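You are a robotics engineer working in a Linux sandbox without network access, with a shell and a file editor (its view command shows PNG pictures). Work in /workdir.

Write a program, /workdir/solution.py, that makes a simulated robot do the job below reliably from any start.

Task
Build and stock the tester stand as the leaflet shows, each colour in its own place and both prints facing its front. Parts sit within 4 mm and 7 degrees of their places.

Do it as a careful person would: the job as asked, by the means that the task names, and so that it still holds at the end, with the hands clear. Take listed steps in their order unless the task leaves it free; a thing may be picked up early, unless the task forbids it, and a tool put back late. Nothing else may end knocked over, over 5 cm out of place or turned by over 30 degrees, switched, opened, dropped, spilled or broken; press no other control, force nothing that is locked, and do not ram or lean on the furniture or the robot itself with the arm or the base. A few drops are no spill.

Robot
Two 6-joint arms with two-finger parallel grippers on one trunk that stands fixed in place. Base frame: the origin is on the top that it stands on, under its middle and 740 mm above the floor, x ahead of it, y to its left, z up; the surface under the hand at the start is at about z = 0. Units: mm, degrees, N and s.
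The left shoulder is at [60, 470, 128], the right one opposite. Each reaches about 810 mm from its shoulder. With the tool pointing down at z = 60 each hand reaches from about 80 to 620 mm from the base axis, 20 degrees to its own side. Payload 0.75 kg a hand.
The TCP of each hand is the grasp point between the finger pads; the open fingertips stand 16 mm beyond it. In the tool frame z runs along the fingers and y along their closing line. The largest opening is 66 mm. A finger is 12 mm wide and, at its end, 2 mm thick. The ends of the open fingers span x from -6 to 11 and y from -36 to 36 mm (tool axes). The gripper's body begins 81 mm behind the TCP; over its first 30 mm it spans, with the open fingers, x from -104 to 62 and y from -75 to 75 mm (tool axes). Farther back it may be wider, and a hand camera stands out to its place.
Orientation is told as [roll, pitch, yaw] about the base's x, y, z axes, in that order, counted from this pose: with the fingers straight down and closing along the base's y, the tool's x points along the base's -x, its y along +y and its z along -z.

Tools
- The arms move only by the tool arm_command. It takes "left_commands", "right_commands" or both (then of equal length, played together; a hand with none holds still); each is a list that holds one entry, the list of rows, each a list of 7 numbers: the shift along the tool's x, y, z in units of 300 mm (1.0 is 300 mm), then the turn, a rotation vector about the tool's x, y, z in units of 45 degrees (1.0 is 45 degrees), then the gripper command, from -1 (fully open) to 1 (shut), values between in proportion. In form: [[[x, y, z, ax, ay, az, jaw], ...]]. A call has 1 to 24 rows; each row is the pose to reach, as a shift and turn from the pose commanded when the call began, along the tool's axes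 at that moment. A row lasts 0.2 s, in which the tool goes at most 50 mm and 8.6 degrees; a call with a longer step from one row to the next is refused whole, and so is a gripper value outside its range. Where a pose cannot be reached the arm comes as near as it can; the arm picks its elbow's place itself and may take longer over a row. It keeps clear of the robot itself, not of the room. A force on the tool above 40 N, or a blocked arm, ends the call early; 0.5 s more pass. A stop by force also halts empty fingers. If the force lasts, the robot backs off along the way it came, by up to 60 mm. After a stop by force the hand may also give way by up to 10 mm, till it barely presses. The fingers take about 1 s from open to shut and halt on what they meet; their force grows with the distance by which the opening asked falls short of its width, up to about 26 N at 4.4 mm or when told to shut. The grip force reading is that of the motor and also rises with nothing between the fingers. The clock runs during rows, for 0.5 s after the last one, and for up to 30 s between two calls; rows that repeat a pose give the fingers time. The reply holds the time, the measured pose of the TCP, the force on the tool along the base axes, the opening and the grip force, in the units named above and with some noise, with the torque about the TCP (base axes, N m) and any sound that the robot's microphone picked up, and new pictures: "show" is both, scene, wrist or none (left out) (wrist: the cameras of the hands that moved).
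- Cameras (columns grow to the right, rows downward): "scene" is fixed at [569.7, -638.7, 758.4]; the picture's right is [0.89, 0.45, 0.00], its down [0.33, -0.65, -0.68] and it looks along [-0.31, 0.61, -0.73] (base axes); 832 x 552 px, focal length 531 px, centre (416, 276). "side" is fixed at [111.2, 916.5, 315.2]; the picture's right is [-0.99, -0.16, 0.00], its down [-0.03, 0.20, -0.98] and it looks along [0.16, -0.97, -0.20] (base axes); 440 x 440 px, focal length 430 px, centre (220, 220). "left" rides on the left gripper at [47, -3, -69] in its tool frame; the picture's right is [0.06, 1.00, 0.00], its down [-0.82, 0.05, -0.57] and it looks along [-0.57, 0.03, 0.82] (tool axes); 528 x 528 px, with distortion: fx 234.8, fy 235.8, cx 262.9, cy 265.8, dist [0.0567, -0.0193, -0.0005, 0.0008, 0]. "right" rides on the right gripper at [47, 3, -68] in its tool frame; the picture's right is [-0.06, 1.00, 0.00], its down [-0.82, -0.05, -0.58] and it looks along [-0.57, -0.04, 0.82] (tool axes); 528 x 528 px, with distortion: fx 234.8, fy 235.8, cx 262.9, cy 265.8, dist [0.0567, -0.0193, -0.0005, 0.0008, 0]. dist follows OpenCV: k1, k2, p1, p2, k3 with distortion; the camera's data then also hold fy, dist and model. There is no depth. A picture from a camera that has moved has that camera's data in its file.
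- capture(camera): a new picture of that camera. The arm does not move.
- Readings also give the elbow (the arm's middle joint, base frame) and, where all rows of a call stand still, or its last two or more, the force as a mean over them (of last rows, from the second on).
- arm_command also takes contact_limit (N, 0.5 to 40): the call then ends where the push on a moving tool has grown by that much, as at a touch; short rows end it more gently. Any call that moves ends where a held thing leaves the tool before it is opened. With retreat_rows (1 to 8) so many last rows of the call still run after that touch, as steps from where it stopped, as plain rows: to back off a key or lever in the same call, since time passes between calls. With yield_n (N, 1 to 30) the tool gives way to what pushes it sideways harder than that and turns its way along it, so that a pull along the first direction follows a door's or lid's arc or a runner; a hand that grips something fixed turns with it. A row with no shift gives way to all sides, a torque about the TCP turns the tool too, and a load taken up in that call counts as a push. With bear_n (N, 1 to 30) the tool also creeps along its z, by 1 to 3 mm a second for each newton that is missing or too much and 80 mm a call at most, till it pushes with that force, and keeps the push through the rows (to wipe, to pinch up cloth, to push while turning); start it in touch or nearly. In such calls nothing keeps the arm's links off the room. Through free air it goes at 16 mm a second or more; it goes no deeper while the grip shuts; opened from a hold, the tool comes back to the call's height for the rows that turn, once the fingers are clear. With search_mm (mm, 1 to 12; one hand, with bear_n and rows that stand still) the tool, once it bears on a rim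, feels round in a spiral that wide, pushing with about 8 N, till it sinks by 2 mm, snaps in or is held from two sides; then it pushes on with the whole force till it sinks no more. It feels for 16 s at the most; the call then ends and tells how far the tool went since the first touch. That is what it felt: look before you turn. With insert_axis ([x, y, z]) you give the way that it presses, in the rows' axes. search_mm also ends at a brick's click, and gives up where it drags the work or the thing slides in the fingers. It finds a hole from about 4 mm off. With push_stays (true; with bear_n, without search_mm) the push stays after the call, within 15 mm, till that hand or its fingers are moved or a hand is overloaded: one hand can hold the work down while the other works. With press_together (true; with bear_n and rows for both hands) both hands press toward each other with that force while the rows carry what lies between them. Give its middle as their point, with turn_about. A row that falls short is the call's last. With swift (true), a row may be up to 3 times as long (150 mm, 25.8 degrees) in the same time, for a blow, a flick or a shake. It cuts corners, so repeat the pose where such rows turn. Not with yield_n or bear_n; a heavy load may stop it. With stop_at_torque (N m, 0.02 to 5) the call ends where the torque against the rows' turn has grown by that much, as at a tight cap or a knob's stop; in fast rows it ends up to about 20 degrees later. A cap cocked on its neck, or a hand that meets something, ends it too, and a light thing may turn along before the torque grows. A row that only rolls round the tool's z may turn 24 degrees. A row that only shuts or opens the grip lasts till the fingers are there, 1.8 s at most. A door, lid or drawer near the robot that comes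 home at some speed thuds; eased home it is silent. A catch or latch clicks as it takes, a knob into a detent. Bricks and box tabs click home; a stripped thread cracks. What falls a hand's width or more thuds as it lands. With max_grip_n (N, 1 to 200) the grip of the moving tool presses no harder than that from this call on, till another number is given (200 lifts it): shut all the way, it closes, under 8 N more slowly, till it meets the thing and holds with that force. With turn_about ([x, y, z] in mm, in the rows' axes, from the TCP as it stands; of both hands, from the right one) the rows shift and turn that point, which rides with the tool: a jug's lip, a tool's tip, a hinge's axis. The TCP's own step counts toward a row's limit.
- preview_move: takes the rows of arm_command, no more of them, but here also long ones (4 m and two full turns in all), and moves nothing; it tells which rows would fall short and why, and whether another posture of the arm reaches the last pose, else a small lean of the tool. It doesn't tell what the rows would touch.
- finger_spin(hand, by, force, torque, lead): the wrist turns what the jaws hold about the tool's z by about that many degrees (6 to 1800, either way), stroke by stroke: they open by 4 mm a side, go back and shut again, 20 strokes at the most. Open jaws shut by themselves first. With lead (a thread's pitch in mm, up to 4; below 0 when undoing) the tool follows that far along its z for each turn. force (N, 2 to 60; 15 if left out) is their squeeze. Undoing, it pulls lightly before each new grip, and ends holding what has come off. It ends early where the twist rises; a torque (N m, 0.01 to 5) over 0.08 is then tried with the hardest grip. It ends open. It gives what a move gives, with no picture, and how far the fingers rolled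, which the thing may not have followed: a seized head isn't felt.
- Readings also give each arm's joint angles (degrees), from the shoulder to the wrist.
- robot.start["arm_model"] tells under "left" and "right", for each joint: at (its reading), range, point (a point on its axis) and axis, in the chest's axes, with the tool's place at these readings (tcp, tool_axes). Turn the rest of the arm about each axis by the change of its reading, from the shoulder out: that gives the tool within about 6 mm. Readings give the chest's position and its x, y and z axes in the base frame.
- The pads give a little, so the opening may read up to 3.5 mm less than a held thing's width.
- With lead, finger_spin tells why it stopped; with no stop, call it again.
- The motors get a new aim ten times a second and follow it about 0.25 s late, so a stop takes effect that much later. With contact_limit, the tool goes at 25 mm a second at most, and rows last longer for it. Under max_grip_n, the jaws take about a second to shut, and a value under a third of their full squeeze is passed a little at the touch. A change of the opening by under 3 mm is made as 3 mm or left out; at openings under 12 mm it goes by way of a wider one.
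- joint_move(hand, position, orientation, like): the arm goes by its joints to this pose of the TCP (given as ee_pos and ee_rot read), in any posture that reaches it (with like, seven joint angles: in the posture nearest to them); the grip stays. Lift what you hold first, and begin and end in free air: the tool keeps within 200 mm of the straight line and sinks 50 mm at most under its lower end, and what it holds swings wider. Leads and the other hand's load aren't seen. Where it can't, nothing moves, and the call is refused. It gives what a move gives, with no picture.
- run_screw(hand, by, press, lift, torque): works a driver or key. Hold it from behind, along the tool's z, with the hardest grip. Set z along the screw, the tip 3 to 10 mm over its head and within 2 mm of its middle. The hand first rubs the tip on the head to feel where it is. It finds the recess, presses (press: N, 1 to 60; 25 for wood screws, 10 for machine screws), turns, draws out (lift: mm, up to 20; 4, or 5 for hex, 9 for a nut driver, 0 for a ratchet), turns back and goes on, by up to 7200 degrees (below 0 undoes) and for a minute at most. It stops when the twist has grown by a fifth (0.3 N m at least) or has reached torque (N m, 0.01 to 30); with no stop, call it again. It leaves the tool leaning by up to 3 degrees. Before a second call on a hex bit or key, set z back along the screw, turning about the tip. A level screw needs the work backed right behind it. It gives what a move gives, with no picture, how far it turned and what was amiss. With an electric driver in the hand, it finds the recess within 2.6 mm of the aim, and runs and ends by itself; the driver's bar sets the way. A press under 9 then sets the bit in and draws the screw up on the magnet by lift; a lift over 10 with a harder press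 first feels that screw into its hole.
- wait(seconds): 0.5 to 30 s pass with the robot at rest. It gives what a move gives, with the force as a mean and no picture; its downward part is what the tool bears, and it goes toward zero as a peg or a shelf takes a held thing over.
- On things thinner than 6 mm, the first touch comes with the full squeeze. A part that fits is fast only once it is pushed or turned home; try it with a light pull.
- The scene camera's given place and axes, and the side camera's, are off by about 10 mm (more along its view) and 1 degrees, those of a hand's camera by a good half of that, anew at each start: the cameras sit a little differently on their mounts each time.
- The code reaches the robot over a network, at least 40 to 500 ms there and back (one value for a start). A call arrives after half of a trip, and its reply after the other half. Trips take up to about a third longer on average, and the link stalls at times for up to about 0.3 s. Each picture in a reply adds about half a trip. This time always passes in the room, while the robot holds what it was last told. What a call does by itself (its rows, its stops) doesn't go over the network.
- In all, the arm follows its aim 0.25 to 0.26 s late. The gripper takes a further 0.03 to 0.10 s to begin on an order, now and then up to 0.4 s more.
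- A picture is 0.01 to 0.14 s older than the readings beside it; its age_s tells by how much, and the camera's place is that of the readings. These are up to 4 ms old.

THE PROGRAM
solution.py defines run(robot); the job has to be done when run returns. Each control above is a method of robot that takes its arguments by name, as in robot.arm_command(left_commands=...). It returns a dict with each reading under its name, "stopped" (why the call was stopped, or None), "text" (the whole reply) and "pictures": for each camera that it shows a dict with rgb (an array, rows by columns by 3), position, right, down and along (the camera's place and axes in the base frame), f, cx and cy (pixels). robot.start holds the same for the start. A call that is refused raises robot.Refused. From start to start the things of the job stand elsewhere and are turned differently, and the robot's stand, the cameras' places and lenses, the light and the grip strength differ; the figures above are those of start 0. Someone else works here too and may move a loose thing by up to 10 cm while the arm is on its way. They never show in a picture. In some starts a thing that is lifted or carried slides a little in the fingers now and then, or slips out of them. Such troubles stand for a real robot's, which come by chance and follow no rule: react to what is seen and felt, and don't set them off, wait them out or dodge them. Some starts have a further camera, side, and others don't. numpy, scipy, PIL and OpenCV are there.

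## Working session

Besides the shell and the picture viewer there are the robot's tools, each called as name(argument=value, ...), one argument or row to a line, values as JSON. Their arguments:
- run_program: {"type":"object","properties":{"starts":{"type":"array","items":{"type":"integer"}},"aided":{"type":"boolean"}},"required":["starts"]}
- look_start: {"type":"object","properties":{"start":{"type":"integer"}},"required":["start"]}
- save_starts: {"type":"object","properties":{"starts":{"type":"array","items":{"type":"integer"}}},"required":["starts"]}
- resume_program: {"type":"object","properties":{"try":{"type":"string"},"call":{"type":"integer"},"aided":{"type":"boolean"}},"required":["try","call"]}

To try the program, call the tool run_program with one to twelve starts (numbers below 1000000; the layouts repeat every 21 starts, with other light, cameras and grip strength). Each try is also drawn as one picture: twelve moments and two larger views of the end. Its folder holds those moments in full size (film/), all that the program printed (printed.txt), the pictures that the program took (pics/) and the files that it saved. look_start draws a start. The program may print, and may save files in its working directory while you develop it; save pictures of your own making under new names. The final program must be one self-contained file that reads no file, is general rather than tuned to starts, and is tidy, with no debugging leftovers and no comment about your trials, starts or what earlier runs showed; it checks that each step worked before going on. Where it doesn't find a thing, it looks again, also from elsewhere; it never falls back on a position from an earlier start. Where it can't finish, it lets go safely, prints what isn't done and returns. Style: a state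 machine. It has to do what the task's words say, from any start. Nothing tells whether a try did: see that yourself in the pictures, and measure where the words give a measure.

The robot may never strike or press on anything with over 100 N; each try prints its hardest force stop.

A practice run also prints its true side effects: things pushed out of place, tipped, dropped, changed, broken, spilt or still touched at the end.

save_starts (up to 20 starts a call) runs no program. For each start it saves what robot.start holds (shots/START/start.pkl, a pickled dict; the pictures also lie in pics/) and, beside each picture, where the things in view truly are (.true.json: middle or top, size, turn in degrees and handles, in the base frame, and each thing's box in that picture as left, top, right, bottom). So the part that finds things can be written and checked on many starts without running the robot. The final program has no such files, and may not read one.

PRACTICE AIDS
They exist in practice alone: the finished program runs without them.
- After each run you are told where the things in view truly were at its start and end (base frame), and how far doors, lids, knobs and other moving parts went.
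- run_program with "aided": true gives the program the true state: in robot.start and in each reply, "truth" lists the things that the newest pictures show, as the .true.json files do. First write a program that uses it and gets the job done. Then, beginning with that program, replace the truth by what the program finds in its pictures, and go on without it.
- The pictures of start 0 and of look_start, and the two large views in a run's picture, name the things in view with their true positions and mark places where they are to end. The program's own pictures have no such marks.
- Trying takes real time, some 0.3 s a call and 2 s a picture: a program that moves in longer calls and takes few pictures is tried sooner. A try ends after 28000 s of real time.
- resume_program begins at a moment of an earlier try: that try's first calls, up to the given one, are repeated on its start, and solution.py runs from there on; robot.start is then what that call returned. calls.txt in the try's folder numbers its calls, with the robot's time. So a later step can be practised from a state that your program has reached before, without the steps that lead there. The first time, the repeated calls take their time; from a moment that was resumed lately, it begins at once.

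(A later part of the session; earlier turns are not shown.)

```bash
cd /workdir && ls dev dev/src && cat dev/build.sh && wc dev/src/*.py && ls runs | tail -5
```

```text
dev:
again.py
build.sh
cal1.py
cal2.py
cal3.py
drop.py
ed.py
ef.py
ev.sh
exp1.py
exp10.py
exp2.py
exp3.py
exp4.py
exp5.py
exp6.py
exp7.py
exp8.py
exp9.py
exp_head.py
keep_018.py
kin.py
ld.py
mont.py
off.py
plot.py
rec.py
score.py
spy.py
src
src_020
src_024
src_027
src_032
t_119.py
t_119b.py
t_a.py
t_cal.py
t_cal2.py
t_cal3.py
t_cal4.py
t_card.py
t_deck.py
t_det.py
t_fall.py
t_fing.py
t_hand.py
t_hc.py
t_hc2.py
t_hc3.py
t_miss.py
t_piv.py
t_plan.py
t_plan2.py
t_plan3.py
t_pot.py
t_pot2.py
t_rack.py
t_replay.py
t_res.py
t_rise.py
t_s127.py
t_s127b.py
t_s2.py
t_s3.py
t_s4.py
t_s5.py
t_s6.py
t_s7.py
t_seat.py
t_seat2.py
t_seat3.py
t_seat4.py
t_seat5.py
t_seat6.py
t_slip.py
t_x.py
truthy.py
w_a.py
w_b.py
w_c.py
w_d.py

dev/src:
10_geometry.py
20_chain.py
30_arm.py
40_view.py
45_room.py
50_parts.py
60_find.py
65_survey.py
67_fallen.py
70_cell.py
80_transfer.py
90_job.py
#!/bin/bash
# build.sh [extra files]: dev build with recorder;  build.sh final: the real thing
cd /workdir
if [ "$1" = final ]; then cat dev/src/*.py > solution.py; else cat dev/src/*.py "$@" dev/rec.py > solution.py; fi
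python3 -m py_compile solution.py && wc -l solution.py
   164    654   5330 dev/src/10_geometry.py
    78    569   4361 dev/src/20_chain.py
   208   1206  10790 dev/src/30_arm.py
   273   1909  14714 dev/src/40_view.py
   126    803   6338 dev/src/45_room.py
   340   2415  17529 dev/src/50_parts.py
   110    736   6024 dev/src/60_find.py
   193   1320  10508 dev/src/65_survey.py
   171   1145   9560 dev/src/67_fallen.py
   191   1136  10129 dev/src/70_cell.py
   271   1803  13939 dev/src/80_transfer.py
   436   2315  21318 dev/src/90_job.py
  2561  16011 130540 total
033_start112
033_start121
033_start125
033_start127
033_start133
```

```bash
cd /workdir && cat dev/drop.py dev/w_a.py dev/w_b.py dev/w_c.py dev/w_d.py; cat dev/spy.py | head -60; cat dev/rec.py
```

```text
# ---- dev only: staged drops, to exercise the recovery
DROP={}
_carry=Job.carry
def carry(self):
    arm,part=self.transfer.arm,self.part
    if not DROP:
        seed=int(abs(self.robot.start['left_ee_pos'][0]*10+self.robot.start['right_ee_pos'][2]*1000));r=np.random.default_rng(seed)
        names=[p.name for p in self.cell.parts];DROP['r']=r
        DROP['names']=set(WHICH(names,r));DROP['all']=set(DROP['names'])
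    if part.name in DROP['names']:
        DROP['names'].remove(part.name);pl=arm.play;n=int(DROP['r'].integers(2,6))
        def play(aims,**k):
            del arm.play
            jaw=float(np.clip(1-2*(arm.width+8)/66,-1,1))
            a=np.array(aims[:n+3]);steps=untwist(inv(arm.chain.forward(arm.aim))@arm.chain.forward(a))
            rows=[(s/np.repeat([300,45*DEG],3)).tolist()+[1.0 if i<n else jaw] for i,s in enumerate(steps)]
            arm.read(arm.robot.arm_command(**{arm.name+'_commands':[rows]}));arm.aim=arm.q.copy() if arm.reply['stopped'] else a[-1]
            arm.set_opening(arm.width+8,3) if not arm.holds() else None
            h=arm.held;arm.held=None;arm.set_opening(arm.width+8,3);arm.held=h;arm.gap=0
            raise Setback('staged drop of the '+part.name)
        arm.play=play
    return _carry(self)
Job.carry=carry
_choose=Job.choose
def choose(self):
    if DROP and all(p.is_seated for p in self.cell.parts if p.name in DROP['all']): return State.FINISH
    return _choose(self)
Job.choose=choose
def WHICH(n,r): return [*r.choice(n[3:9],3,replace=False),*r.choice(n[9:12],3,replace=False)]
def WHICH(n,r): return [n[2]]
def WHICH(n,r): return n[:2]
def WHICH(n,r): return n[-2:]


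# ---- dev only: logging by wrapping
def tw(T): return untwist(T)/np.repeat([1,DEG],3)
def _wrap_state(name):
    f=getattr(Job,name)
    def g(self):
        TAG['tag']=name+(' '+self.part.name if self.part else '');TAG['job']=self;n=len(LOG);t0=time.process_time()
        try: r=f(self)
        finally:
            if time.process_time()-t0>8: print('  cpu',name,round(time.process_time()-t0))
        c=self.cell
        if name=='calibrate': note('cal',cals=[a.calibration for a in c.arms],mounts=[a.rough_mount for a in c.arms],plinth=c.plinth)
        if name in('survey','search'): note('map',places={p.name:p.place for p in c.parts},plinth=c.plinth);print(name,'call',len(LOG),[(p.name[:3],*p.place[:2,3].round().astype(int).tolist()) for p in (c.parts if name=='survey' else []) if p.place is not None])
        if name=='choose' and self.transfer:
            t=self.transfer;print('==',self.part.name,t.arm.name,'cost',round(t.cost,1),'tilt',round(np.arctan2(-t.grip[2,0],-t.grip[2,2])/DEG),apply(t.grip,PINCH).round(),'seat' if t.socket is not None and norm(t.socket[:3,3]-self.part.seat[:3,3])<5 else 'RELAY','call',len(LOG))
        if name=='grasp': print(' grasp gap',self.transfer.arm.gap,tw(inv(self.transfer.grip@shift(*PINCH))@self.transfer.arm.grip@shift(*PINCH))[[0,2,4]])
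        if name=='align' and r is State.INSERT:
            a=self.transfer.arm;print(' hover',len(LOG)-n,'calls',tw(inv(self.mouth)@a.held_place()),'mouth',tw(inv(self.goal)@self.mouth)[:2])
        return r
    setattr(Job,name,g)
for _s in State:
    if _s is not State.END: _wrap_state(_s.name.lower())
_sp=Job.sight_part
def sp(self,*a):
    b=self.part.place;TAG['m']=None
    try: return _sp(self,*a)
    finally:
        m=TAG['m']
        if m is not None:
            note('pre',name=self.part.name,guess=b,fit=m.place,grip=self.transfer.grip,arm=self.transfer.arm.name,clarity=m.clarity)
            print(' pre',tw(inv(b)@m.place)[[0,1,2,5]],'%.2f'%m.clarity,m.count)
Job.sight_part=sp
_me=match_edges
def match_edges(*a,**k):
    m=_me(*a,**k);TAG['m']=m;return m
_fh=find_in_hand
def find_in_hand(view,arm,touched):
    m=_fh(view,arm,touched);print(' hand',tw(arm.grip@m.place),'%.2f'%m.clarity,m.count,'gap',arm.gap)
    note('over',name=arm.held.name,grip=arm.grip,fit=m.place,arm=arm.name,clarity=m.clarity);return m
_tp=Cell.track_plinth
def tp(self,view):
    b=self.plinth;r=_tp(self,view);m=TAG['m'];print(' plinth',tw(inv(b)@m.place),'%.2f'%m.clarity,m.count)
    note('plinth',view=view.at,guess=b,fit=m.place,arm=view.arm.name,clarity=m.clarity,count=m.count);return r
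Cell.track_plinth=tp
_fs=find_seated
def find_seated(view,part,place,occ):
    m=_fs(view,part,place,occ);print(' seated',tw(inv(place)@m.place),'%.2f'%m.clarity,m.count)
    note('seated',view=view.at,name=part.name,guess=place,fit=m.place,arm=view.arm.name,clarity=m.clarity,count=m.count);return m
_sink=sink
def sink(arm,goal,mouth):
    out=[];pl=arm.play
    def play(*a,**k):
        try: pl(*a,**k)
        finally: e=tw(inv(goal)@arm.held_place());out.append('%.1f(%.1f,%.1f)'%(e[2],e[0],e[1]))
    arm.play=play
    try: return _sink(arm,goal,mouth)
    finally: del arm.play;print(' sink',*out);note('sink',name=arm.held.name,arm=arm.name,goal=goal,mouth=mouth,grip=arm.grip,n=len(out))
_mg=measured_grip
def measured_grip(view,arm):


# ---- dev only: recording
import pickle, time, traceback
LOG = []
TAG = {}


class Recorder:
    def __init__(self, robot):
        self._robot, self.start, self.Refused = robot, robot.start, robot.Refused
        self._keep(robot.start, 'start', {})

    def _keep(self, o, name, kw):
        d = {k: v for k, v in o.items() if k != 'pictures'}
        d['pictures'] = {c: {a: b for a, b in p.items() if a != 'rgb'} for c, p in o.get('pictures', {}).items()}
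        d.update(call=name, args=kw, tag=TAG.get('tag'))
        LOG.append(d)

    def __getattr__(self, name):
        def call(**kw):
            o = getattr(self._robot, name)(**kw)
            self._keep(o, name, kw)
            return o
        return call


NOTES = []


def note(kind, **kw):
    NOTES.append(dict(kind=kind, at=len(LOG) - 1, **kw))


_run = run
_print = print


def print(*a):
    with open('out.txt', 'a') as f:
        _print(*a, file=f)


def run(robot):
    np.set_printoptions(suppress=True, linewidth=220, precision=2)
    t0 = time.process_time()
    try:
        _run(Recorder(robot))
    except Exception:
        print(traceback.format_exc())
        _print(traceback.format_exc()[-300:])
    _print('calls', len(LOG), 'pictures', sum(len(o['pictures']) for o in LOG), 'cpu', round(time.process_time() - t0), 't', LOG[-1].get('t'))
    pickle.dump(LOG, open('log.pkl', 'wb'))
    pickle.dump(NOTES, open('notes.pkl', 'wb'))
```

```bash
cd /workdir && cat dev/src/70_cell.py dev/src/80_transfer.py
```

```text
# ---------------------------------------------------------------- the two arms in their room

POST = [block(90, 90, 0, 700, is_round=True), block(130, 130, 0, 60, is_round=True)]
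BEYOND = [block(500, 400, 0, 145, 400, 660)]
# Until the parts and the leaflet have been found, the arms keep clear of all the room where they might be.
UNSEEN_PARTS = [block(700, 1300, 0, 80, 300), block(330, 700, 0, 145, 300, 440)]
UNSEEN_LEAFLET = [solid.at(planar(425, y, 0)) for solid in LEAFLET_SOLIDS for y in (-140, 280, 700)]


class Cell:
    """Both arms, what stands around them, and safe travel among it."""

    def __init__(self, robot):
        self.robot = robot
        self.arms = [Arm(robot, "left"), Arm(robot, "right")]
        bases = [block(230, 230, 0, 70, *arm.chain.shoulder[:2], is_round=True) for arm in self.arms]
        self.fixtures = {"robot": POST + bases, "beyond": BEYOND, "unseen parts": UNSEEN_PARTS, "leaflet": UNSEEN_LEAFLET}
        self.plinth = None
        self.parts = []

    def other(self, arm):
        return self.arms[arm is self.arms[0]]

    def obstacles(self, arm, ignored=(), with_plinth=True):
        """What this arm has to keep clear of; without an arm, all but the robot."""
        solids = [solid for group in self.fixtures.values() for solid in group]
        if arm is not None:
            solids += arm_solids(self.other(arm))
            ignored = (*ignored, arm.held)
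        if self.plinth is not None and with_plinth:
            solids.append(PLINTH_BLOCK.at(self.plinth))
        return solids + [solid for part in self.parts if part not in ignored for solid in part.solids()]

    def occluders(self, ignored=(), with_plinth=True):
        """The solids that are known to stand in the way of a view."""
        unseen = self.fixtures.get("unseen parts", []) + UNSEEN_LEAFLET
        return [solid for solid in self.obstacles(None, ignored, with_plinth) if solid not in unseen]

    def skin(self, arm):
        return hand_skin(arm.opening) if arm.held is None else loaded_skin(arm.held.kind, arm.width, arm.grip)

    def travel(self, arm, goal):
        """Takes the arm through free air to these joint readings."""
        ends, skin, solids = np.array([arm.q, goal]), self.skin(arm), self.obstacles(arm)
        path = plan_path(arm, ends, skin, solids, 12) or plan_path(arm, ends, skin, solids, 3)
        if path is None:
            raise Setback("no free way for the %s arm" % arm.name)
        arm.follow(path)

    def park(self, arm):
        goal = arm.joints(pose(TOOL_DOWN, arm.chain.shoulder * [0, 0.92, 0] + [280, 0, 230]))
        if abs(goal - arm.q)[:3].max() > 3 * DEG:
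            self.travel(arm, goal)

    def free(self, arm, tools, room=15.0):
        """Those of the tool poses that the arm reaches with room to spare."""
        tools = tools[arm.reaches(tools)]
        if not len(tools):
            return tools
        return tools[arm_clearance(arm, arm.joints(tools), self.skin(arm), self.obstacles(arm)) >= room]

    def keep_off(self, solids):
        """Lifts the hands straight out of this room, where lost things may be; later travel keeps clear of it."""
        self.fixtures["unseen parts"] = solids
        for arm in self.arms:
            lifted = self.free(arm, np.array([shift(z=z) @ arm.tool() for z in range(0, 200, 10)]), 0)
            if len(lifted) and lifted[0, 2, 3] > arm.tool()[2, 3] + 5:
                arm.glide(lifted[0], 15)

    def nearest(self, arm, tools):
        """The joint readings of the tool pose that takes the least travel and the least bent wrist."""
        q = arm.joints(tools)
        return q[(abs(q - arm.q) @ [2, 2, 2, 1, 1, 0.4] + abs(q[:, 3])).argmin()]

    def find_mounts(self):
        for arm in self.arms:
            mount = find_mount(View(self.robot.start["pictures"][arm.name], arm))
            for x in (260, 200, 320):
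                if mount is None:
                    self.travel(arm, arm.joints(pose(TOOL_DOWN, (x, arm.chain.shoulder[1] * 0.6, 230))))
                    mount = find_mount(arm.look())
            if mount is None:
                raise Setback("the %s camera does not show the fingers" % arm.name)
            arm.rough_mount = mount

    def first_sight_of_plinth(self, arm):
        known = [] if self.plinth is None else [self.plinth[:2, 3]]
        for x, y in known + [(250, 20), (150, 20), (340, 20), (250, 120), (250, -80), (150, 120), (150, -80)]:
            tools = self.free(arm, viewpoints(arm, (x, y, 0), (340,), attitudes((-30, 0, 30), (0,), (-20, -10, 0, 10, 20))))
            if len(tools):
                self.travel(arm, self.nearest(arm, tools))
                view = arm.look()
                match = find_plinth(view)
                if match:
                    return view, match
        raise Setback("the plinth is not to be seen")

    def calibrate(self):
        """Learns where each hand truly is by looking at the plinth from many postures. Returns the views."""
        sightings = []
        for arm in self.arms:
            self.park(self.other(arm))
            view, match = self.first_sight_of_plinth(arm)
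            sightings.append((view, inv(view.camera) @ match.place, match.covariance))
            self.plinth, misses = calibrate(self.arms, sightings, levelled(match.place))
            tools = self.free(arm, viewpoints(arm, self.plinth[:3, 3], (215, 270), attitudes(
                range(-180, 180, 20), (-30, -15, 0, 15, 30), (-25, 0, 25))), 22)
            for goal in sorted(informative(arm, tools, 8), key=lambda q: q[5]):
                self.travel(arm, goal)
                view = arm.look()
                match = find_plinth(view)
                if match:
                    sightings.append((view, inv(view.camera) @ match.place, match.covariance))
                    self.plinth, misses = calibrate(self.arms, sightings, self.plinth)
            if sum(sighting[0].arm is arm and miss < 4 for sighting, miss in zip(sightings, misses)) < 5:
                raise Setback("too few clear views of the plinth from the %s hand" % arm.name)
        return [sighting[0] for sighting in sightings]

    def widen_view(self, arm):
        """Has the empty fingers open with the next move, if there is room for that."""
        if arm_clearance(arm, arm.q[None], hand_skin(Arm.OPEN), self.occluders())[0] > 3:
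            arm.opening = Arm.OPEN

    def view_of(self, arm, target, distances, orientations, room=15.0):
        """A picture of the target from the handiest of these viewpoints, or None if none is to be had."""
        tools = self.free(arm, viewpoints(arm, target, distances, orientations), room)
        if not len(tools):
            return None
        self.travel(arm, self.nearest(arm, tools))
        return arm.look()

    def views_around(self, target, count, distances, yaws, tilts=(-20, 0, 20)):
        """Pictures of the target from so many of these sides, taken by whichever empty hand gets there."""
        views = []
        for yaw in yaws:
            orientations = attitudes((yaw - 20, yaw, yaw + 20), tilts, (-15, 0, 15))
            for arm in sorted(self.arms, key=lambda arm: norm(arm.chain.shoulder - target)):
                if len(views) < count and arm.held is None and arm.reaches(viewpoints(arm, target, distances, orientations)).any():
                    self.park(self.other(arm))
                    self.widen_view(arm)
                    view = self.view_of(arm, target, distances, orientations)
                    if view:
                        views.append(view)
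                        break
        return views

    def side_views(self, arm, part, count):
        """Yields pictures of the part from aslant, where heights show; each from another side, the clearest side first."""
        self.park(self.other(arm))
        self.widen_view(arm)
        body = part.solids()[0]
        distances = np.array([190, 240]) + max(0, 2.5 * body.half[2] - 95)
        tools = self.free(arm, viewpoints(arm, body.place[:3, 3], distances, attitudes(range(-180, 180, 30), (-45, -30, -10))))
        if len(tools):
            q, occluders, cameras = arm.joints(tools), self.occluders((part,)), tools @ arm.mount()
            sights = body.local(cameras[:, :3, 3])
            seen = np.array([len(visible_edges(part.edges, camera, part.place, occluders)) for camera in cameras])
            broadside = abs(sights[:, :2]) @ body.half[1::-1] / norm(sights) / norm(body.half[:2])
            merits = seen / max(seen.max(), 1) + np.minimum(broadside, 0.65) - 0.06 * abs(q - arm.q).sum(1)
            merits[~part.kind.is_telling(sights)] = -np.inf
            for _ in range(count):
                if merits.max() > -np.inf:
                    best = merits.argmax()
                    merits[norm(tools[:, :3, 0] - tools[best, :3, 0]) < 0.6] = -np.inf
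                    self.travel(arm, q[best])
                    yield arm.look()

    def stand_edges(self, eye):
        members = [(part, part.socket) for part in self.parts if part.socket is not None]
        return group_edges(eye, plinth_edges(eye), members, (DECK, POT))

    def move_plinth(self, place):
        self.plinth = levelled(place)
        for part in self.parts:
            if part.socket is not None:
                part.place = self.plinth @ part.socket

    def track_plinth(self, view):
        """The plinth's pose as this view has it, small errors of the arm included; None if it is not where it was."""
        occluders = [solid.at(part.place) for part in self.parts if part.socket is None and part.place is not None
                     for solid in part.kind.blinds]
        for mm, degrees, reaches in ((2, 0.5, (8, 5, 3, 2, 2)), (8, 3, (24, 16, 10, 6, 3, 2))):
            match = match_edges(view, view.camera, self.stand_edges, self.plinth,
                                leeway(view.camera, self.plinth, mm, degrees, (1, 0.3)), reaches, occluders)
            if match.clarity > CLEAR or match.count < 20:
                if match.count > 70:
                    self.move_plinth(match.place)
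                return match.place
        return None


# ---------------------------------------------------------------- choosing a grip

STAND_OFF = 45.0


def is_in_stand(cell, place):
    return PLINTH_BLOCK.at(cell.plinth).distance(place[:3, 3] * [1, 1, 0]) <= 0


def lift_for(cell, part, place):
    """How far the part has to be lifted straight up before it is free."""
    return max(28.0, part.seat[2, 3] + part.kind.depth + 12 - place[2, 3] if is_in_stand(cell, place) else 0)


def station_costs(cell, arm, part, place, grips, opening, rise, backing):
    """For each of these grips of the part at this place: how awkward it is, infinite where it can't be had."""
    tools, skin = place @ grips, hand_skin(opening)
    stations = np.array([tools, shift(z=rise) @ place @ part.kind.entering(grips) @ grips, shift(z=-4) @ tools, tools @ shift(z=-backing)])
    costs = np.full(len(tools), np.inf)
    usable = arm.reaches(stations.reshape(-1, 4, 4)).reshape(4, -1).all(0)
    if usable.any():
        q = arm.joints(stations[:, usable].reshape(-1, 4, 4)).reshape(4, -1, 6)
        room = np.min([arm_clearance(arm, angles, skin, cell.obstacles(None, (part,))) for angles in q[[0, 3]]]
                      + [clearance(tools[usable], skin[skin[:, 2] < -55], part.solids(place))], 0)
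        q = q / DEG
        excess = [45 - q[..., 2].min(0), 35 - q[..., 4].min(0), abs(q[0, :, 5]) - 150, 3 * (q[0, :, 1] - 61), 6 * (5 - room)]
        costs[usable] = np.where(room > -0.6, ((np.maximum(0, excess) / 12) ** 2).sum(0) + (q[0, :, 3] / 45) ** 2, np.inf)
    return costs


def leaving_costs(cell, arm, part, goal, grips, hold):
    return station_costs(cell, arm, part, goal, grips, hold.leaving, part.kind.depth + 12, 20)


class Transfer:
    """One trip of a part: how awkward it is, the arm, its hold and grip, and the goal; its socket if that is in the stand."""

    def __init__(self, cost=np.inf, arm=None, hold=None, grip=None, goal=None, socket=None):
        self.cost, self.arm, self.hold, self.grip, self.goal, self.socket = cost, arm, hold, grip, goal, socket


def ready_pose(place, grip):
    return place @ grip @ shift(z=-STAND_OFF - 10)


def hover_pose(kind, goal, grip):
    return shift(z=kind.depth + 24) @ goal @ shift(*kind.aside or ()) @ grip


def has_way(cell, part, start, transfer):
    """Whether the arm finds a free way to the part at the start, and with it from there to the goal."""
    arm, hold, grip, solids = transfer.arm, transfer.hold, transfer.grip, cell.obstacles(None, (part,))
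    coming = np.array([arm.q, arm.joints(ready_pose(start, grip))])
    going = arm.joints(np.array([shift(z=lift_for(cell, part, start)) @ start @ grip, hover_pose(part.kind, transfer.goal, grip)]))
    return bool(plan_path(arm, going, loaded_skin(part.kind, hold.width, grip), solids, 6)
                and plan_path(arm, coming, hand_skin(hold.taking), solids + part.solids(start), 6))


def best_transfer(cell, part, start, goal):
    """The least awkward way to take the part from the start to the goal."""
    kind, best = part.kind, Transfer()
    for hold, arm in itertools.product(kind.holds, cell.arms):
        if hold.costs.min() > best.cost:
            continue
        taking = station_costs(cell, arm, part, start, hold.grips, hold.taking, lift_for(cell, part, start), STAND_OFF)
        if np.isfinite(taking).any():
            leaving = leaving_costs(cell, arm, part, goal, hold.grips, hold)
            costs = hold.costs + taking + np.array([leaving[hold.turned(angle)] for angle in kind.symmetries])
            for turning, grip in zip(*np.unravel_index(np.argsort(costs, None)[:12:4], costs.shape)):
                if costs[turning, grip] < best.cost:
                    turned = goal @ turn(z=kind.symmetries[turning])
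                    socket = inv(cell.plinth) @ turned if is_in_stand(cell, goal) else None
                    transfer = Transfer(costs[turning, grip], arm, hold, hold.grips[grip], turned, socket)
                    transfer.cost += 0 if has_way(cell, part, start, transfer) else 30
                    best = transfer if transfer.cost < best.cost else best
    return best


def free_spots(cell, part, near):
    """Places on the table with room all round for the part, or else the roomiest ones; the nearest first."""
    points = ground_grid((80, 441), (-340, 301), 10, 40).reshape(-1, 3)
    room = np.min([solid.distance(points) for solid in cell.occluders((part,))], 0)
    points = points[room >= min(45 + norm(part.kind.solids[0].half[:2]), np.sort(room)[-8])]
    return [planar(*point[:2]) for point in sorted(points, key=lambda point: norm(point - near))]


def halfway_stops(cell, part):
    """Halfway stops where the part can be left, to be taken up again with another grip or by the other hand.

    Each comes with the goal that follows it and with what the detour costs.
    """
    seat, spots = cell.plinth @ part.seat, free_spots(cell, part, (part.place[:3, 3] + cell.plinth[:3, 3]) / 2)
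    slots = [cell.plinth @ other.seat for other in cell.parts
             if other.kind is part.kind is PANEL and other is not part and other.socket is None and part.socket is None]
    for stop in spots[:24:2] if part.kind in (POT, LIPSTICK) else slots:
        yield stop, seat, 6
    if part.place[2, 2] < 0.8 and part.kind in (PANEL, LIPSTICK, POT):
        body = part.kind.solids[0]
        flat = turn(y=90) if part.kind is POT else flattened(part, part.place)
        flat = shift(*body.half[0] * UP - (flat @ body.place)[:3, 3]) @ flat
        for spot, yaw in itertools.product(spots[:15:3], range(0, 360, 45)):
            for goal in [seat] + slots if part.kind is PANEL else [spot]:
                yield spot @ turn(z=yaw) @ flat, goal, 6 if goal is seat else 20


def plan_transfer(cell, part):
    """The next trip of the part: to its seat, or to a halfway stop if that is much handier."""
    best = best_transfer(cell, part, part.place, cell.plinth @ part.seat)
    # A lipstick or a pot that lies is better stood up first, since the hand that has picked it up sees little of the stand.
    least = best.cost + 30 * (part.kind in (LIPSTICK, POT) and part.place[2, 2] < 0.5)
    for stop, goal, penalty in halfway_stops(cell, part) if least > 14 else ():
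        first = best_transfer(cell, part, part.place, stop) if penalty < least else Transfer()
        if first.cost + penalty < least:
            cost = first.cost + penalty + best_transfer(cell, part, first.goal, goal).cost
            if cost < least:
                best, least = first, cost
    return best


# ---------------------------------------------------------------- putting a part in

def slid_grip(view, arm, has_touched):
    """The grip after what the picture shows of how the part has slid, or pivoted, between the pads."""
    match = find_in_hand(view, arm, has_touched)
    if match.clarity < CLEAR:
        return arm.grip
    change = untwist(arm.grip @ match.place)
    is_plain = norm(change[3:]) > 3 * DEG or (has_touched and norm(change[:2]) > 2.5)
    shares = np.full(6, 1.0 if is_plain else arm.held.kind.sway(apply(arm.grip, CAMERA)))
    shares[2] = abs(change[2]) > 2.5
    return inv(twist(shares * change)) @ arm.grip


def measured_grip(view, arm):
    """The grip on a part that was taken up from where it had fallen, and may sit between the pads in any way."""
    mount, pads = arm.mount(), arm.grip @ shift(*PINCH)
    covariance = moved(spread((3, 0.3, 3), (2, 6, 2)), pads) + moved(spread(0.15, 0.1), arm.grip @ mount)
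    steps = list(itertools.product((0, -5, 5), (0, -5, 5), (0, -10, 10)))
    matches = [match_edges(view, mount, arm.held.edges, inv(pads @ shift(x, 0, z) @ turn(y=pivot) @ shift(*-PINCH)), covariance, (6, 4, 3, 2))
               for x, z, pivot in steps]
    best = max(zip(matches, steps), key=lambda pair: pair[0].clarity - 0.002 * norm(pair[1]))[0]
    return inv(best.place) if best.clarity > CLEAR else arm.grip


def set_down(arm, goal):
    """Lowers the hand from above this pose till the held part, or a fingertip beside it, bears on the table."""
    goal = shift(z=max(0, 1 - apply(goal, hand_skin(arm.width)[:, :3])[:, 2].min())) @ goal
    arm.glide(shift(z=8) @ goal)
    arm.settle(shift(z=8) @ goal, PINCH, (3, 3, 2), 1.0, 3)
    arm.touch_down(goal)


def leave_on_table(cell, arm):
    """Leaves a part that the hand still holds on a free spot of the table."""
    if not arm.holds():
        arm.held = None
        return
    part, tool = arm.held, arm.tool()
    points = apply(arm.held_place(), part.kind.skin)
    foot = np.r_[points[:, :2].mean(0), points[:, 2].min()]
    hovers = cell.free(arm, np.array([shift(*spot[:3, 3] - foot + 25 * UP) @ tool for spot in free_spots(cell, part, foot)]), 5)
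    if len(hovers):
        cell.travel(arm, arm.joints(hovers[0]))
        set_down(arm, shift(z=-25) @ hovers[0])
    place, arm.held = arm.held_place(), None
    part.place = levelled(place) if place[2, 2] > 0.99 else place
    arm.set_opening(min(arm.width + 10, Arm.OPEN))
    arm.glide(arm.tool() @ shift(z=-STAND_OFF), is_free=False)


def leading_corner(arm):
    """The end at which a held card goes in first, and that corner of it in the tool's frame."""
    side = 1 if arm.grip[0, 3] > 0 else -1
    return side, apply(inv(arm.grip), (side * arm.held.kind.solids[0].half[0], 0, 0))


def card_pose(arm, goal, overshoot, rise=Card.RISE):
    """The held card's pose with its leading corner so far beyond its place and its other end so much higher."""
    side = leading_corner(arm)[0]
    return goal @ shift(x=side * overshoot) @ arm.held.kind.cocked(side, rise)


def hook_in(arm, goal, mouth):
    """Dips a corner of the held card into its slot, draws it against the slot's end and levels the card there."""
    corner, level = leading_corner(arm)[1], arm.held.kind.depth - 7

    def left():
        return apply(inv(goal) @ arm.tool(), corner)[2] - level

    arm.lower_by_shoulder(corner, left())
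    for sway in (1.5, 2.5, 3.5):
        if left() > 3.5:
            wiggle = np.array([shift(z=level - 1) @ mouth @ shift(y=y) @ arm.grip for y in (sway, -sway, 0)])
            arm.follow(arm.joints(wiggle), rest=2, is_free=False)
    if left() > 3.5:
        raise Setback("the %s has not found its slot" % arm.held.name)
    for overshoot, rise in ((3.0, Card.RISE), (2.0, 0)):
        arm.glide(shift(z=level) @ card_pose(arm, goal, overshoot, rise) @ arm.grip, 2, rest=2, is_free=False)


def sink(arm, goal, mouth):
    """Pushes the held part gently down into its place. Returns how far it has stayed above the bottom.

    The goal is its pose at the bottom; the mouth is the same pose as the opening at the top has it.
    """
    kind = arm.held.kind
    reach = max(kind.solids[0].half[:2])

    def offset():
        return untwist(inv(goal) @ arm.held_place())

    if isinstance(kind, Card):
        hook_in(arm, goal, mouth)
        mouth = card_pose(arm, goal, 2.0, 0)
    else:
        arm.lower_by_shoulder(inv(arm.grip)[:3, 3], offset()[2] - max(kind.depth - 6.5, 0))
    stalls, before = 0, np.inf
    for _ in range(30):
        left = offset()[2]
        stalls = stalls + 1 if before - left < 1.5 else 0
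        has_entered, before = left < kind.depth - 3.5, left
        if stalls > (0 if left < 2.2 else 4 if has_entered else 3):
            break
        line = twist(np.clip((left - 5) / (kind.depth - 5), 0, 1) * untwist(inv(goal) @ mouth))
        if has_entered and stalls:
            line = shift(*np.clip(0.5 * (offset()[:2] - line[:2, 3]), -1, 1)) @ line
        push = min(9, max(5, left + 3.5)) + 1.5 * stalls if has_entered else 6
        target = shift(z=left - push) @ goal @ line
        if stalls:
            radius = 0.5 + 0.5 * stalls
            swing = 0 if kind is POT else min(radius / reach / DEG, 1.5)
            wiggle = [planar(radius * np.cos(angle), radius * np.sin(angle), swing * np.sin(1.5 * angle))
                      for angle in np.arange(1, 7) * np.pi / 3 + stalls]
            arm.follow(arm.joints(target @ np.array(wiggle + [np.eye(4)]) @ arm.grip), rest=1, is_free=False)
        else:
            arm.glide(target @ arm.grip, 5, rest=1, is_free=False)
    return offset()[2]


def find_seated(view, part, place, occluders):
    """Fits a part that should sit at this place, but may have stayed above it, wholly or with one end."""
    matches = [match_edges(view, view.camera, part.edges, place @ offset, covariance, (5, 3, 2, 2), occluders)
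               for offset, covariance in part.kind.seatings()]
    return max(matches, key=lambda match: match.clarity - 0.008 * abs(match.place[2, 3] - place[2, 3]))


def shows_cap(view, lipstick, place, occluders):
    """Whether the lipstick's colour shows there, since the deck's holes and its neighbours have edges much like its own."""
    tints, valid = view.tints_at(apply(place, block(12, 12, 54, 71).surface(3)), occluders)
    references = np.array([LIPSTICK_TINTS[lipstick.colour], DECK_TINT, PAPER_TINT, SHADE_TINT])
    return (tint_distance(tints[valid, None], references).argmin(1) == 0).sum() > 0.15 * valid.sum()


def seat_match(cell, view, part, socket):
    """The part's pose in the socket's frame as the view shows it; None if it does not show it clearly."""
    plinth = cell.track_plinth(view)
    if plinth is None or not part.kind.is_telling(apply(inv(plinth @ socket), view.camera[:3, 3])):
        return None
    occluders = cell.occluders((part,), with_plinth=False) + [PLINTH_BLOCK.at(plinth @ shift(z=-3))]
    match = find_seated(view, part, plinth @ socket, occluders)
    if match.clarity < CLEAR or match.count < 16 or (part.kind is LIPSTICK and not shows_cap(view, part, match.place, occluders)):
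        return None
    match.place = inv(plinth @ socket) @ match.place
    return match


def sits_right(match):
    miss = np.full(6, np.inf) if match is None else untwist(match.place)
    return norm(miss[:2]) < 3.5 and abs(miss[2]) < 3.2 and norm(miss[3:]) < 5.5 * DEG
```

```bash
cd /workdir && cat dev/src/90_job.py
```

```text
# ---------------------------------------------------------------- the job

class State(enum.Enum):
    CALIBRATE = enum.auto()
    READ_LEAFLET = enum.auto()
    SURVEY = enum.auto()
    CHOOSE = enum.auto()
    SEARCH = enum.auto()
    APPROACH = enum.auto()
    GRASP = enum.auto()
    CARRY = enum.auto()
    FIND_STAND = enum.auto()
    ALIGN = enum.auto()
    INSERT = enum.auto()
    RELEASE = enum.auto()
    VERIFY = enum.auto()
    RECOVER = enum.auto()
    PUT_ASIDE = enum.auto()
    INSPECT = enum.auto()
    FINISH = enum.auto()
    END = enum.auto()


SURVEY_SPOTS = dict(right=[(400, -130), (440, -270), (420, -420), (280, -400), (260, -250), (240, -90), (80, -110), (60, -270)],
                    left=[(70, 130), (210, 230), (340, 230), (400, 90)])
SEARCH_OFFSETS = ((0, 0), (-170, 0), (0, -170), (0, 170), (170, 0))
ALL_ROUND = np.array([0, 180, 90, 270, 45, 225, 135, 315])
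# Where a part is aimed, from the middle of its opening, in each further attempt to put it in.
AIM_OFFSETS = ((0, 0), (0, 0), (3.5, 0), (-3.5, 0), (0, 3), (0, -3))
MOST_SETBACKS = 10


def area_around(point, radius):
    return tuple((max(low, middle - radius), min(high, middle + radius)) for (low, high), middle in zip(TABLE, point))


class Job:
    """The state machine: each state has a method of its name, which returns the next state."""

    def __init__(self, robot):
        self.robot, self.cell = robot, Cell(robot)
        self.views = []
        self.part = self.transfer = None
        self.is_grip_sure = True
        self.setbacks = self.rounds = self.insertions = 0
        self.goal = self.mouth = None

    def run(self):
        state = State.CALIBRATE
        while state is not State.END:
            try:
                state = getattr(self, state.name.lower())()
            except (Setback, self.robot.Refused) as setback:
                print("%s: %s" % (state.name.lower().replace("_", " "), setback))
                state = self.after_setback(state)

    def after_setback(self, state):
        counter = self.part or self
        counter.setbacks += 1
        if counter.setbacks > MOST_SETBACKS:
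            return State.FINISH
        return State.RECOVER if self.part else state

    # ------------------------------------------------------------ getting to know the scene

    def calibrate(self):
        for arm in self.cell.arms:
            arm.take_control()
        self.cell.find_mounts()
        self.views = self.cell.calibrate()
        return State.READ_LEAFLET

    def read_leaflet(self):
        """Finds the leaflet and reads from it which colour goes where."""
        cell = self.cell
        for x, y in ((500, -120), (500, -240), (500, 0), (470, 120), (470, -60), (530, -180)):
            arm = cell.arms[y < 60]
            cell.park(cell.other(arm))
            view = cell.view_of(arm, (x, y, 50), (280, 320), attitudes((-20, 0, 20), (-25, -10)))
            match = view and find_leaflet(view)
            if match and match.clarity > 0.6:
                lipsticks = read_colours(view, match.place, LIPSTICK_X, ROW_Y, LIPSTICK_TINTS)
                pots = read_colours(view, match.place, POT_X, POT_Y, POT_TINTS)
                if lipsticks and pots:
                    cell.fixtures["leaflet"] = [solid.at(levelled(match.place)) for solid in LEAFLET_SOLIDS]
                    cell.parts = kit(lipsticks, pots)
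                    self.views.append(view)
                    return State.SURVEY
        raise Setback("the leaflet is not to be read")

    def survey(self):
        """Looks over the table, from other sides in each further round, till all parts are found."""
        cell = self.cell
        yaw = (0, 50, -50, 100, -100)[self.rounds % 5]
        self.rounds += 1
        for arm in reversed(cell.arms):
            cell.park(cell.other(arm))
            for spot in SURVEY_SPOTS[arm.name]:
                for steps in ((0,), (-12, 0, 12), (-25, 0, 25)):
                    view = cell.view_of(arm, (*spot, 0), (330,), attitudes(yaw + 1.5 * np.array(steps), steps, steps))
                    if view:
                        self.views.append(view)
                        break
        self.locate_parts()
        missing = [part.name for part in cell.parts if part.place is None]
        if missing:
            self.views = self.views[-30:]
            raise Setback("not found yet: " + ", ".join(missing))
        del cell.fixtures["unseen parts"]
        self.views = []
        self.order_panels()
        return State.CHOOSE

    def locate_parts(self):
        """Looks in the views so far for the parts whose places are not known yet."""
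        cell, views = self.cell, self.views
        parts = [part for part in cell.parts if part.place is None]
        if any(part.name in RACK_PLACES for part in parts):
            self.locate_rack([part for part in parts if part.name in RACK_PLACES])
        for part in parts:
            if part.kind is DECK:
                part.place = find_deck(views, cell.occluders(), TABLE)
                if part.place is not None:
                    cell.fixtures["rest"] = [solid.at(part.place) for solid in REST_SOLIDS]
        # The beige lipstick looks much like the table, so it is looked for when the others no longer mislead.
        for part in sorted(parts, key=lambda part: (part.kind is LIPSTICK, part.colour == "beige")):
            if part.kind in (POT, LIPSTICK):
                part.place = (find_pot if part.kind is POT else find_lipstick)(views, part, cell.occluders(), TABLE)

    def locate_rack(self, parts):
        cell = self.cell
        rack = find_rack(self.views, cell.occluders())
        if rack is not None:
            cell.fixtures["rack"] = [RACK_BLOCK.at(rack)]
            for part in parts:
                part.place = rack @ RACK_PLACES[part.name]
            for part in parts:
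                if isinstance(part.kind, Card):
                    part.place = with_print_in_front(self.views, part, cell.occluders((part,)))
                part.home = part.place

    def order_panels(self):
        """The seat that is harder to reach is filled first, so that the other can serve as a halfway stop."""
        cell = self.cell
        first, second = cell.parts[:2]
        costs = [best_transfer(cell, first, first.place, cell.plinth @ part.seat).cost for part in (first, second)]
        if costs[1] > costs[0]:
            first.seat, second.seat = second.seat, first.seat

    # ------------------------------------------------------------ taking a part

    def choose(self):
        """Takes on the leaflet's next step and plans how to do it."""
        self.transfer = None
        self.part = next((part for part in self.cell.parts if not part.is_seated), None)
        if self.part is None:
            return State.INSPECT
        if self.part.place is None:
            return State.SEARCH
        transfer = plan_transfer(self.cell, self.part)
        if transfer.arm is None:
            self.lose_track()
            raise Setback("no grip takes the %s to its seat" % self.part.name)
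        self.transfer, self.insertions = transfer, 0
        return State.APPROACH

    def lose_track(self, point=None):
        part = self.part
        part.last_seen = (part.solids()[0].place[:3, 3] if point is None else point) * [1, 1, 0]
        part.place = part.socket = None

    def search(self):
        """Looks for a part that is not where it was: first near there, then farther off."""
        cell, part = self.cell, self.part
        size = part.kind.solids[0].half.max()
        cell.keep_off([UNSEEN_PARTS[0], block(300, 300, 0, 2 * min(size, 85), *part.last_seen[:2])])
        yaws = ALL_ROUND + 37 * part.setbacks
        middle = part.solids(cell.plinth @ part.seat)[0].place[:3, 3]
        if norm(middle[:2] - part.last_seen[:2]) < 20:
            self.read_seat(cell.views_around(middle, 4, np.array([220, 280]) + size / 2, yaws, (-40, -25)), part.seat)
        for offset in SEARCH_OFFSETS:
            if part.place is None:
                part.place = self.look_around(part.last_seen + (*offset, 0), size, yaws)
        if part.place is None:
            raise Setback("the %s is not to be found" % part.name)
        del cell.fixtures["unseen parts"]
        return State.CHOOSE

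    def look_around(self, spot, size, yaws):
        """The place of the lost part if it is near this spot. One that has fallen is looked at again from right above."""
        cell, part = self.cell, self.part
        for _ in range(2):
            views = cell.views_around(spot, 4, np.array([240, 300]) + size / 2, yaws, (-10, 5))
            place = find_lost(views, part, cell.occluders((part,)), area_around(spot, 130 + size))
            if place is None or place[2, 2] > 0.999 or norm(part.solids(place)[0].place[:2, 3] - spot[:2]) < 50:
                break
            spot = part.solids(place)[0].place[:3, 3]
        return place

    def approach(self):
        """Brings the open fingers round the part, aiming anew by a picture at each stage."""
        cell, part = self.cell, self.part
        arm, hold, grip = self.transfer.arm, self.transfer.hold, self.transfer.grip
        cell.park(cell.other(arm))
        arm.opening = hold.taking
        cell.travel(arm, arm.joints(ready_pose(part.place, grip)))
        self.sight_part(3.0, (10, 7, 5, 3, 2, 2))
        for backing in (36 if part.kind is PANEL else 26, 5 if hold.is_shallow else 0):
            goal = part.place @ grip @ shift(z=-backing)
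            arm.glide(goal)
            arm.settle(goal, PINCH, (1.2, 1.2, 2), 1.0, 5)
            moved_by = self.sight_part(1.0, (5, 3, 2, 2))
        if moved_by > 1.5:
            arm.settle(part.place @ grip @ shift(z=-backing), PINCH, (1.2, 1.2, 2), 1.0, 5)
        if hold.is_shallow:
            arm.touch_down(part.place @ grip)
        return State.GRASP

    def sight_part(self, slack, reaches):
        """Checks in a new picture that the part is still there, and corrects its place. Returns by how much."""
        part, arm = self.part, self.transfer.arm
        view = arm.look()
        covariance = leeway(view.camera, part.place, slack, slack, (0.5, 0.2))
        if is_in_stand(self.cell, part.place):
            covariance += spread(0, (slack / 2, slack / 4, 0))
        # A part that lies may mirror the lamps, and then shows other contrasts than it does upright.
        models = [part.edges] + [lambda eye: without_contrast(part.edges(eye))] * bool(part.place[2, 2] < 0.8)
        for model in models:
            match = match_edges(view, view.camera, model, part.place, covariance, reaches, self.cell.obstacles(arm, (part,)))
            if match.clarity > CLEAR - 0.04:
                break
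        else:
            self.lose_track()
            raise Setback("the %s is not where it was" % part.name)
        before, pinched = part.place, apply(self.transfer.grip, PINCH)
        part.place = levelled(match.place @ inv(before)) @ before
        part.place[:2, 3] += (apply(match.place, pinched) - apply(part.place, pinched))[:2]
        return norm(part.place[:2, 3] - before[:2, 3])

    def grasp(self):
        part, arm, grip = self.part, self.transfer.arm, self.transfer.grip
        arm.set_opening(0, 7)
        if abs(arm.gap + 1.2 - self.transfer.hold.width) > 2.2:
            self.lose_track()
            raise Setback("the fingers have not closed on the %s" % part.name)
        # The pads centre the part between them, but do not shift it along their faces.
        miss = untwist(inv(part.place @ grip @ shift(*PINCH)) @ arm.tool() @ shift(*PINCH)) * [1, 0, 1, 0, 1, 0]
        arm.held, arm.width = part, self.transfer.hold.width
        arm.grip = grip @ shift(*PINCH) @ twist(miss) @ shift(*-PINCH)
        part.socket = None
        self.is_grip_sure = (part.place[2, 2] > 0.999 or isinstance(part.kind, Card)) and not self.transfer.hold.is_shallow
        arm.glide(shift(z=lift_for(self.cell, part, part.place)) @ arm.tool(), is_free=False)
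        return State.CARRY

    # ------------------------------------------------------------ putting it in

    def carry(self):
        cell, transfer, arm = self.cell, self.transfer, self.transfer.arm
        self.goal = self.mouth = transfer.goal if transfer.socket is None else cell.plinth @ transfer.socket
        cell.travel(arm, arm.joints(hover_pose(self.part.kind, self.goal, arm.grip)))
        return State.INSERT if transfer.socket is None else State.ALIGN

    def find_stand(self):
        """Looks for the plinth where it has been moved to."""
        cell, arm = self.cell, self.transfer.arm
        try:
            cell.keep_off([block(500, 500, 0, 145 if self.part.kind is STRIP else 95).at(cell.plinth)])
            cell.park(arm)
            views = cell.views_around(cell.plinth[:3, 3], 3, (310, 360), ALL_ROUND + 37 * self.part.setbacks)
        finally:
            del cell.fixtures["unseen parts"]
        hidden = [solid for part in cell.parts if part.socket is None and part is not arm.held for solid in part.solids()]
        place = find_stand(views, cell.stand_edges, hidden, area_around(cell.plinth[:3, 3], 300))
        if place is None:
            raise Setback("the plinth is not to be found")
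        cell.move_plinth(place)
        cell.park(cell.other(arm))
        part, transfer = self.part, self.transfer
        sockets = [transfer.socket @ turn(z=angle) for angle in part.kind.symmetries]
        costs = [leaving_costs(cell, arm, part, cell.plinth @ socket, arm.grip[None], transfer.hold)[0] for socket in sockets]
        transfer.socket = sockets[np.argmin(costs)]
        return State.PUT_ASIDE if min(costs) > 20 and part.kind in (POT, LIPSTICK) else State.CARRY

    def align(self):
        """Brings the part just above its opening, aiming anew by a picture at each stage."""
        cell, part, arm = self.cell, self.part, self.transfer.arm
        for is_first in (True, False):
            view = arm.look()
            self.correct_grip(view)
            part.place = arm.held_place()
            if is_first or not part.kind.aside:
                plinth = cell.track_plinth(view)
            if plinth is None:
                part.setbacks += 1
                return State.FIND_STAND if part.setbacks <= MOST_SETBACKS else State.FINISH
            offset = shift(*AIM_OFFSETS[self.insertions % len(AIM_OFFSETS)])
            self.goal = plinth @ self.transfer.socket @ offset
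            self.mouth = self.through_deck(view, plinth) @ offset if part.kind is LIPSTICK else self.goal
            foot = inv(arm.grip)[:3, 3]
            if isinstance(part.kind, Card):
                self.mouth, foot = card_pose(arm, self.goal, -4.5), leading_corner(arm)[1]
            hover = arm.tool(arm.raised_by_shoulder(arm.joints(shift(z=part.kind.depth - 1) @ self.mouth @ arm.grip), foot, 8))
            if is_first:
                arm.glide(shift(z=max(8, arm.tool()[2, 3] - hover[2, 3])) @ hover)
                arm.glide(hover)
                arm.settle(hover, foot, (1.5, 1.5, 2), 0.8, 4)
            elif arm.settle(hover, foot, part.kind.tolerance, 0.45, 10, self.goal) > 6:
                raise Setback("the %s does not come to rest over its seat" % part.name)
        return State.INSERT

    def correct_grip(self, view):
        """Takes over what the picture shows of how the part sits between the pads."""
        arm = self.transfer.arm
        if self.is_grip_sure:
            arm.grip = slid_grip(view, arm, self.insertions > 0)
        else:
            arm.grip = measured_grip(view, arm)

    def through_deck(self, view, plinth):
        """The goal as the deck's hole has it; the deck has some play on its tabs."""
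        deck = next(part for part in self.cell.parts if part.kind is DECK)
        match = match_edges(view, view.camera, deck.edges, plinth @ deck.socket, spread((1.0, 0.7, 0.5), (0.5, 0.3, 0.4)),
                            (6, 4, 3, 2, 2), [solid for part in self.cell.parts if part is not deck for solid in part.solids()])
        place = match.place if match.clarity > CLEAR else plinth @ deck.socket
        nominal = min((deck.seat @ turn(z=angle) for angle in DECK.symmetries), key=lambda seat: abs(seat - deck.socket).sum())
        return place @ inv(nominal) @ self.transfer.socket

    def insert(self):
        part, arm = self.part, self.transfer.arm
        if self.transfer.socket is None:
            self.correct_grip(arm.look())
            set_down(arm, self.goal @ arm.grip)
            return State.RELEASE
        self.insertions += 1
        left = sink(arm, self.goal, self.mouth)
        if left > part.kind.shortfall:
            raise Setback("the %s has stopped %.0f mm above its seat" % (part.name, left))
        return State.RELEASE

    def release(self):
        part, arm = self.part, self.transfer.arm
        arm.relax()
        part.place = self.goal.copy()
        if self.transfer.socket is None:
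            part.place[:2, 3] = arm.held_place()[:2, 3]
        arm.held = None
        arm.set_opening(self.transfer.hold.leaving, 6)
        arm.glide(arm.tool() @ shift(z=-STAND_OFF), is_free=False)
        return State.CHOOSE if self.transfer.socket is None else State.VERIFY

    def verify(self):
        self.check_seat(self.transfer.arm, self.transfer.socket)
        return State.CHOOSE

    def check_seat(self, arm, socket):
        """Makes sure by pictures that the part sits in its socket."""
        cell, part = self.cell, self.part
        self.transfer = None
        if not self.read_seat(itertools.chain(cell.side_views(arm, part, 3), cell.side_views(cell.other(arm), part, 2)), socket):
            self.lose_track()
            raise Setback("the %s is not to be seen in its seat" % part.name)
        if part.socket is None:
            raise Setback("the %s does not sit right" % part.name)

    def read_seat(self, views, socket):
        """Notes whether the views show the part in this socket, or else where near it. Returns whether they show it."""
        cell, part = self.cell, self.part
        matches = []
        for match in filter(None, (seat_match(cell, view, part, socket) for view in views)):
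            matches.append(match)
            if sits_right(match):
                part.socket = socket @ levelled(match.place)
                part.place = cell.plinth @ part.socket
                return True
            if len(matches) > 2:
                break
        if matches:
            part.socket, part.place = None, cell.plinth @ socket @ max(matches, key=lambda match: match.clarity).place
        return bool(matches)

    # ------------------------------------------------------------ setbacks and the end

    def recover(self):
        """Gets the hand clear, and goes on from where things really are."""
        part = self.part
        if self.transfer is None:
            return State.CHOOSE
        arm = self.transfer.arm
        if arm.holds():
            arm.relax()
            top = self.goal[2, 3] + part.kind.depth + 20 if self.goal is not None else 0
            arm.glide(shift(z=np.clip(top - arm.held_place()[2, 3], 5, 80)) @ arm.tool(), is_free=False)
            return State.PUT_ASIDE if part.kind in (POT, LIPSTICK) and part.setbacks % 4 == 0 else State.CARRY
        if arm.held is not None:
            # It has dropped out a moment before the arm could stop, so a little way back toward where it came from.
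            before, now = (part.solids(place)[0].place[:3, 3] for place in (part.place, arm.held_place()))
            arm.held = None
            self.lose_track(now + (before - now) * min(1, 60 / (norm(before - now) + 1e-9)))
        arm.set_opening(self.transfer.hold.leaving)
        backed = arm.tool() @ shift(z=-STAND_OFF)
        arm.glide(backed if arm.reaches(backed) else shift(z=30) @ arm.tool(), is_free=False)
        return State.CHOOSE

    def put_aside(self):
        """Leaves the part on the table, to take it up afresh."""
        leave_on_table(self.cell, self.transfer.arm)
        return State.CHOOSE

    def inspect(self):
        """Looks the whole stand over, in case a later step has disturbed an earlier one."""
        cell = self.cell
        views = cell.views_around(apply(cell.plinth, (0, 0, 50)), 2, (260, 310), yaw_of(cell.plinth) + np.array([60, 120, 90, 20, 160]), (-40, -25))
        for part in cell.parts:
            if not any(sits_right(seat_match(cell, view, part, part.socket)) for view in views):
                self.part = part
                self.check_seat(min(cell.arms, key=lambda arm: norm(arm.chain.shoulder - part.place[:3, 3])), part.socket)
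        return State.FINISH

    def finish(self):
        """Sets down what is still held, takes the hands away and tells what is not done."""
        cell = self.cell
        for arm in cell.arms:
            for step in (leave_on_table, Cell.park):
                try:
                    step(cell, arm)
                except (Setback, self.robot.Refused) as setback:
                    print("finish: %s" % setback)
        undone = [part.name for part in cell.parts if not part.is_seated] if cell.parts else ["the whole stand"]
        print("Not done: %s." % ", ".join(undone) if undone else "The tester stand is built and stocked.")
        return State.END


def run(robot):
    Job(robot).run()
```

```bash
cd /workdir && dev/build.sh dev/spy.py && cp -r dev/src dev/src_034
```

```text
2686 solution.py
```

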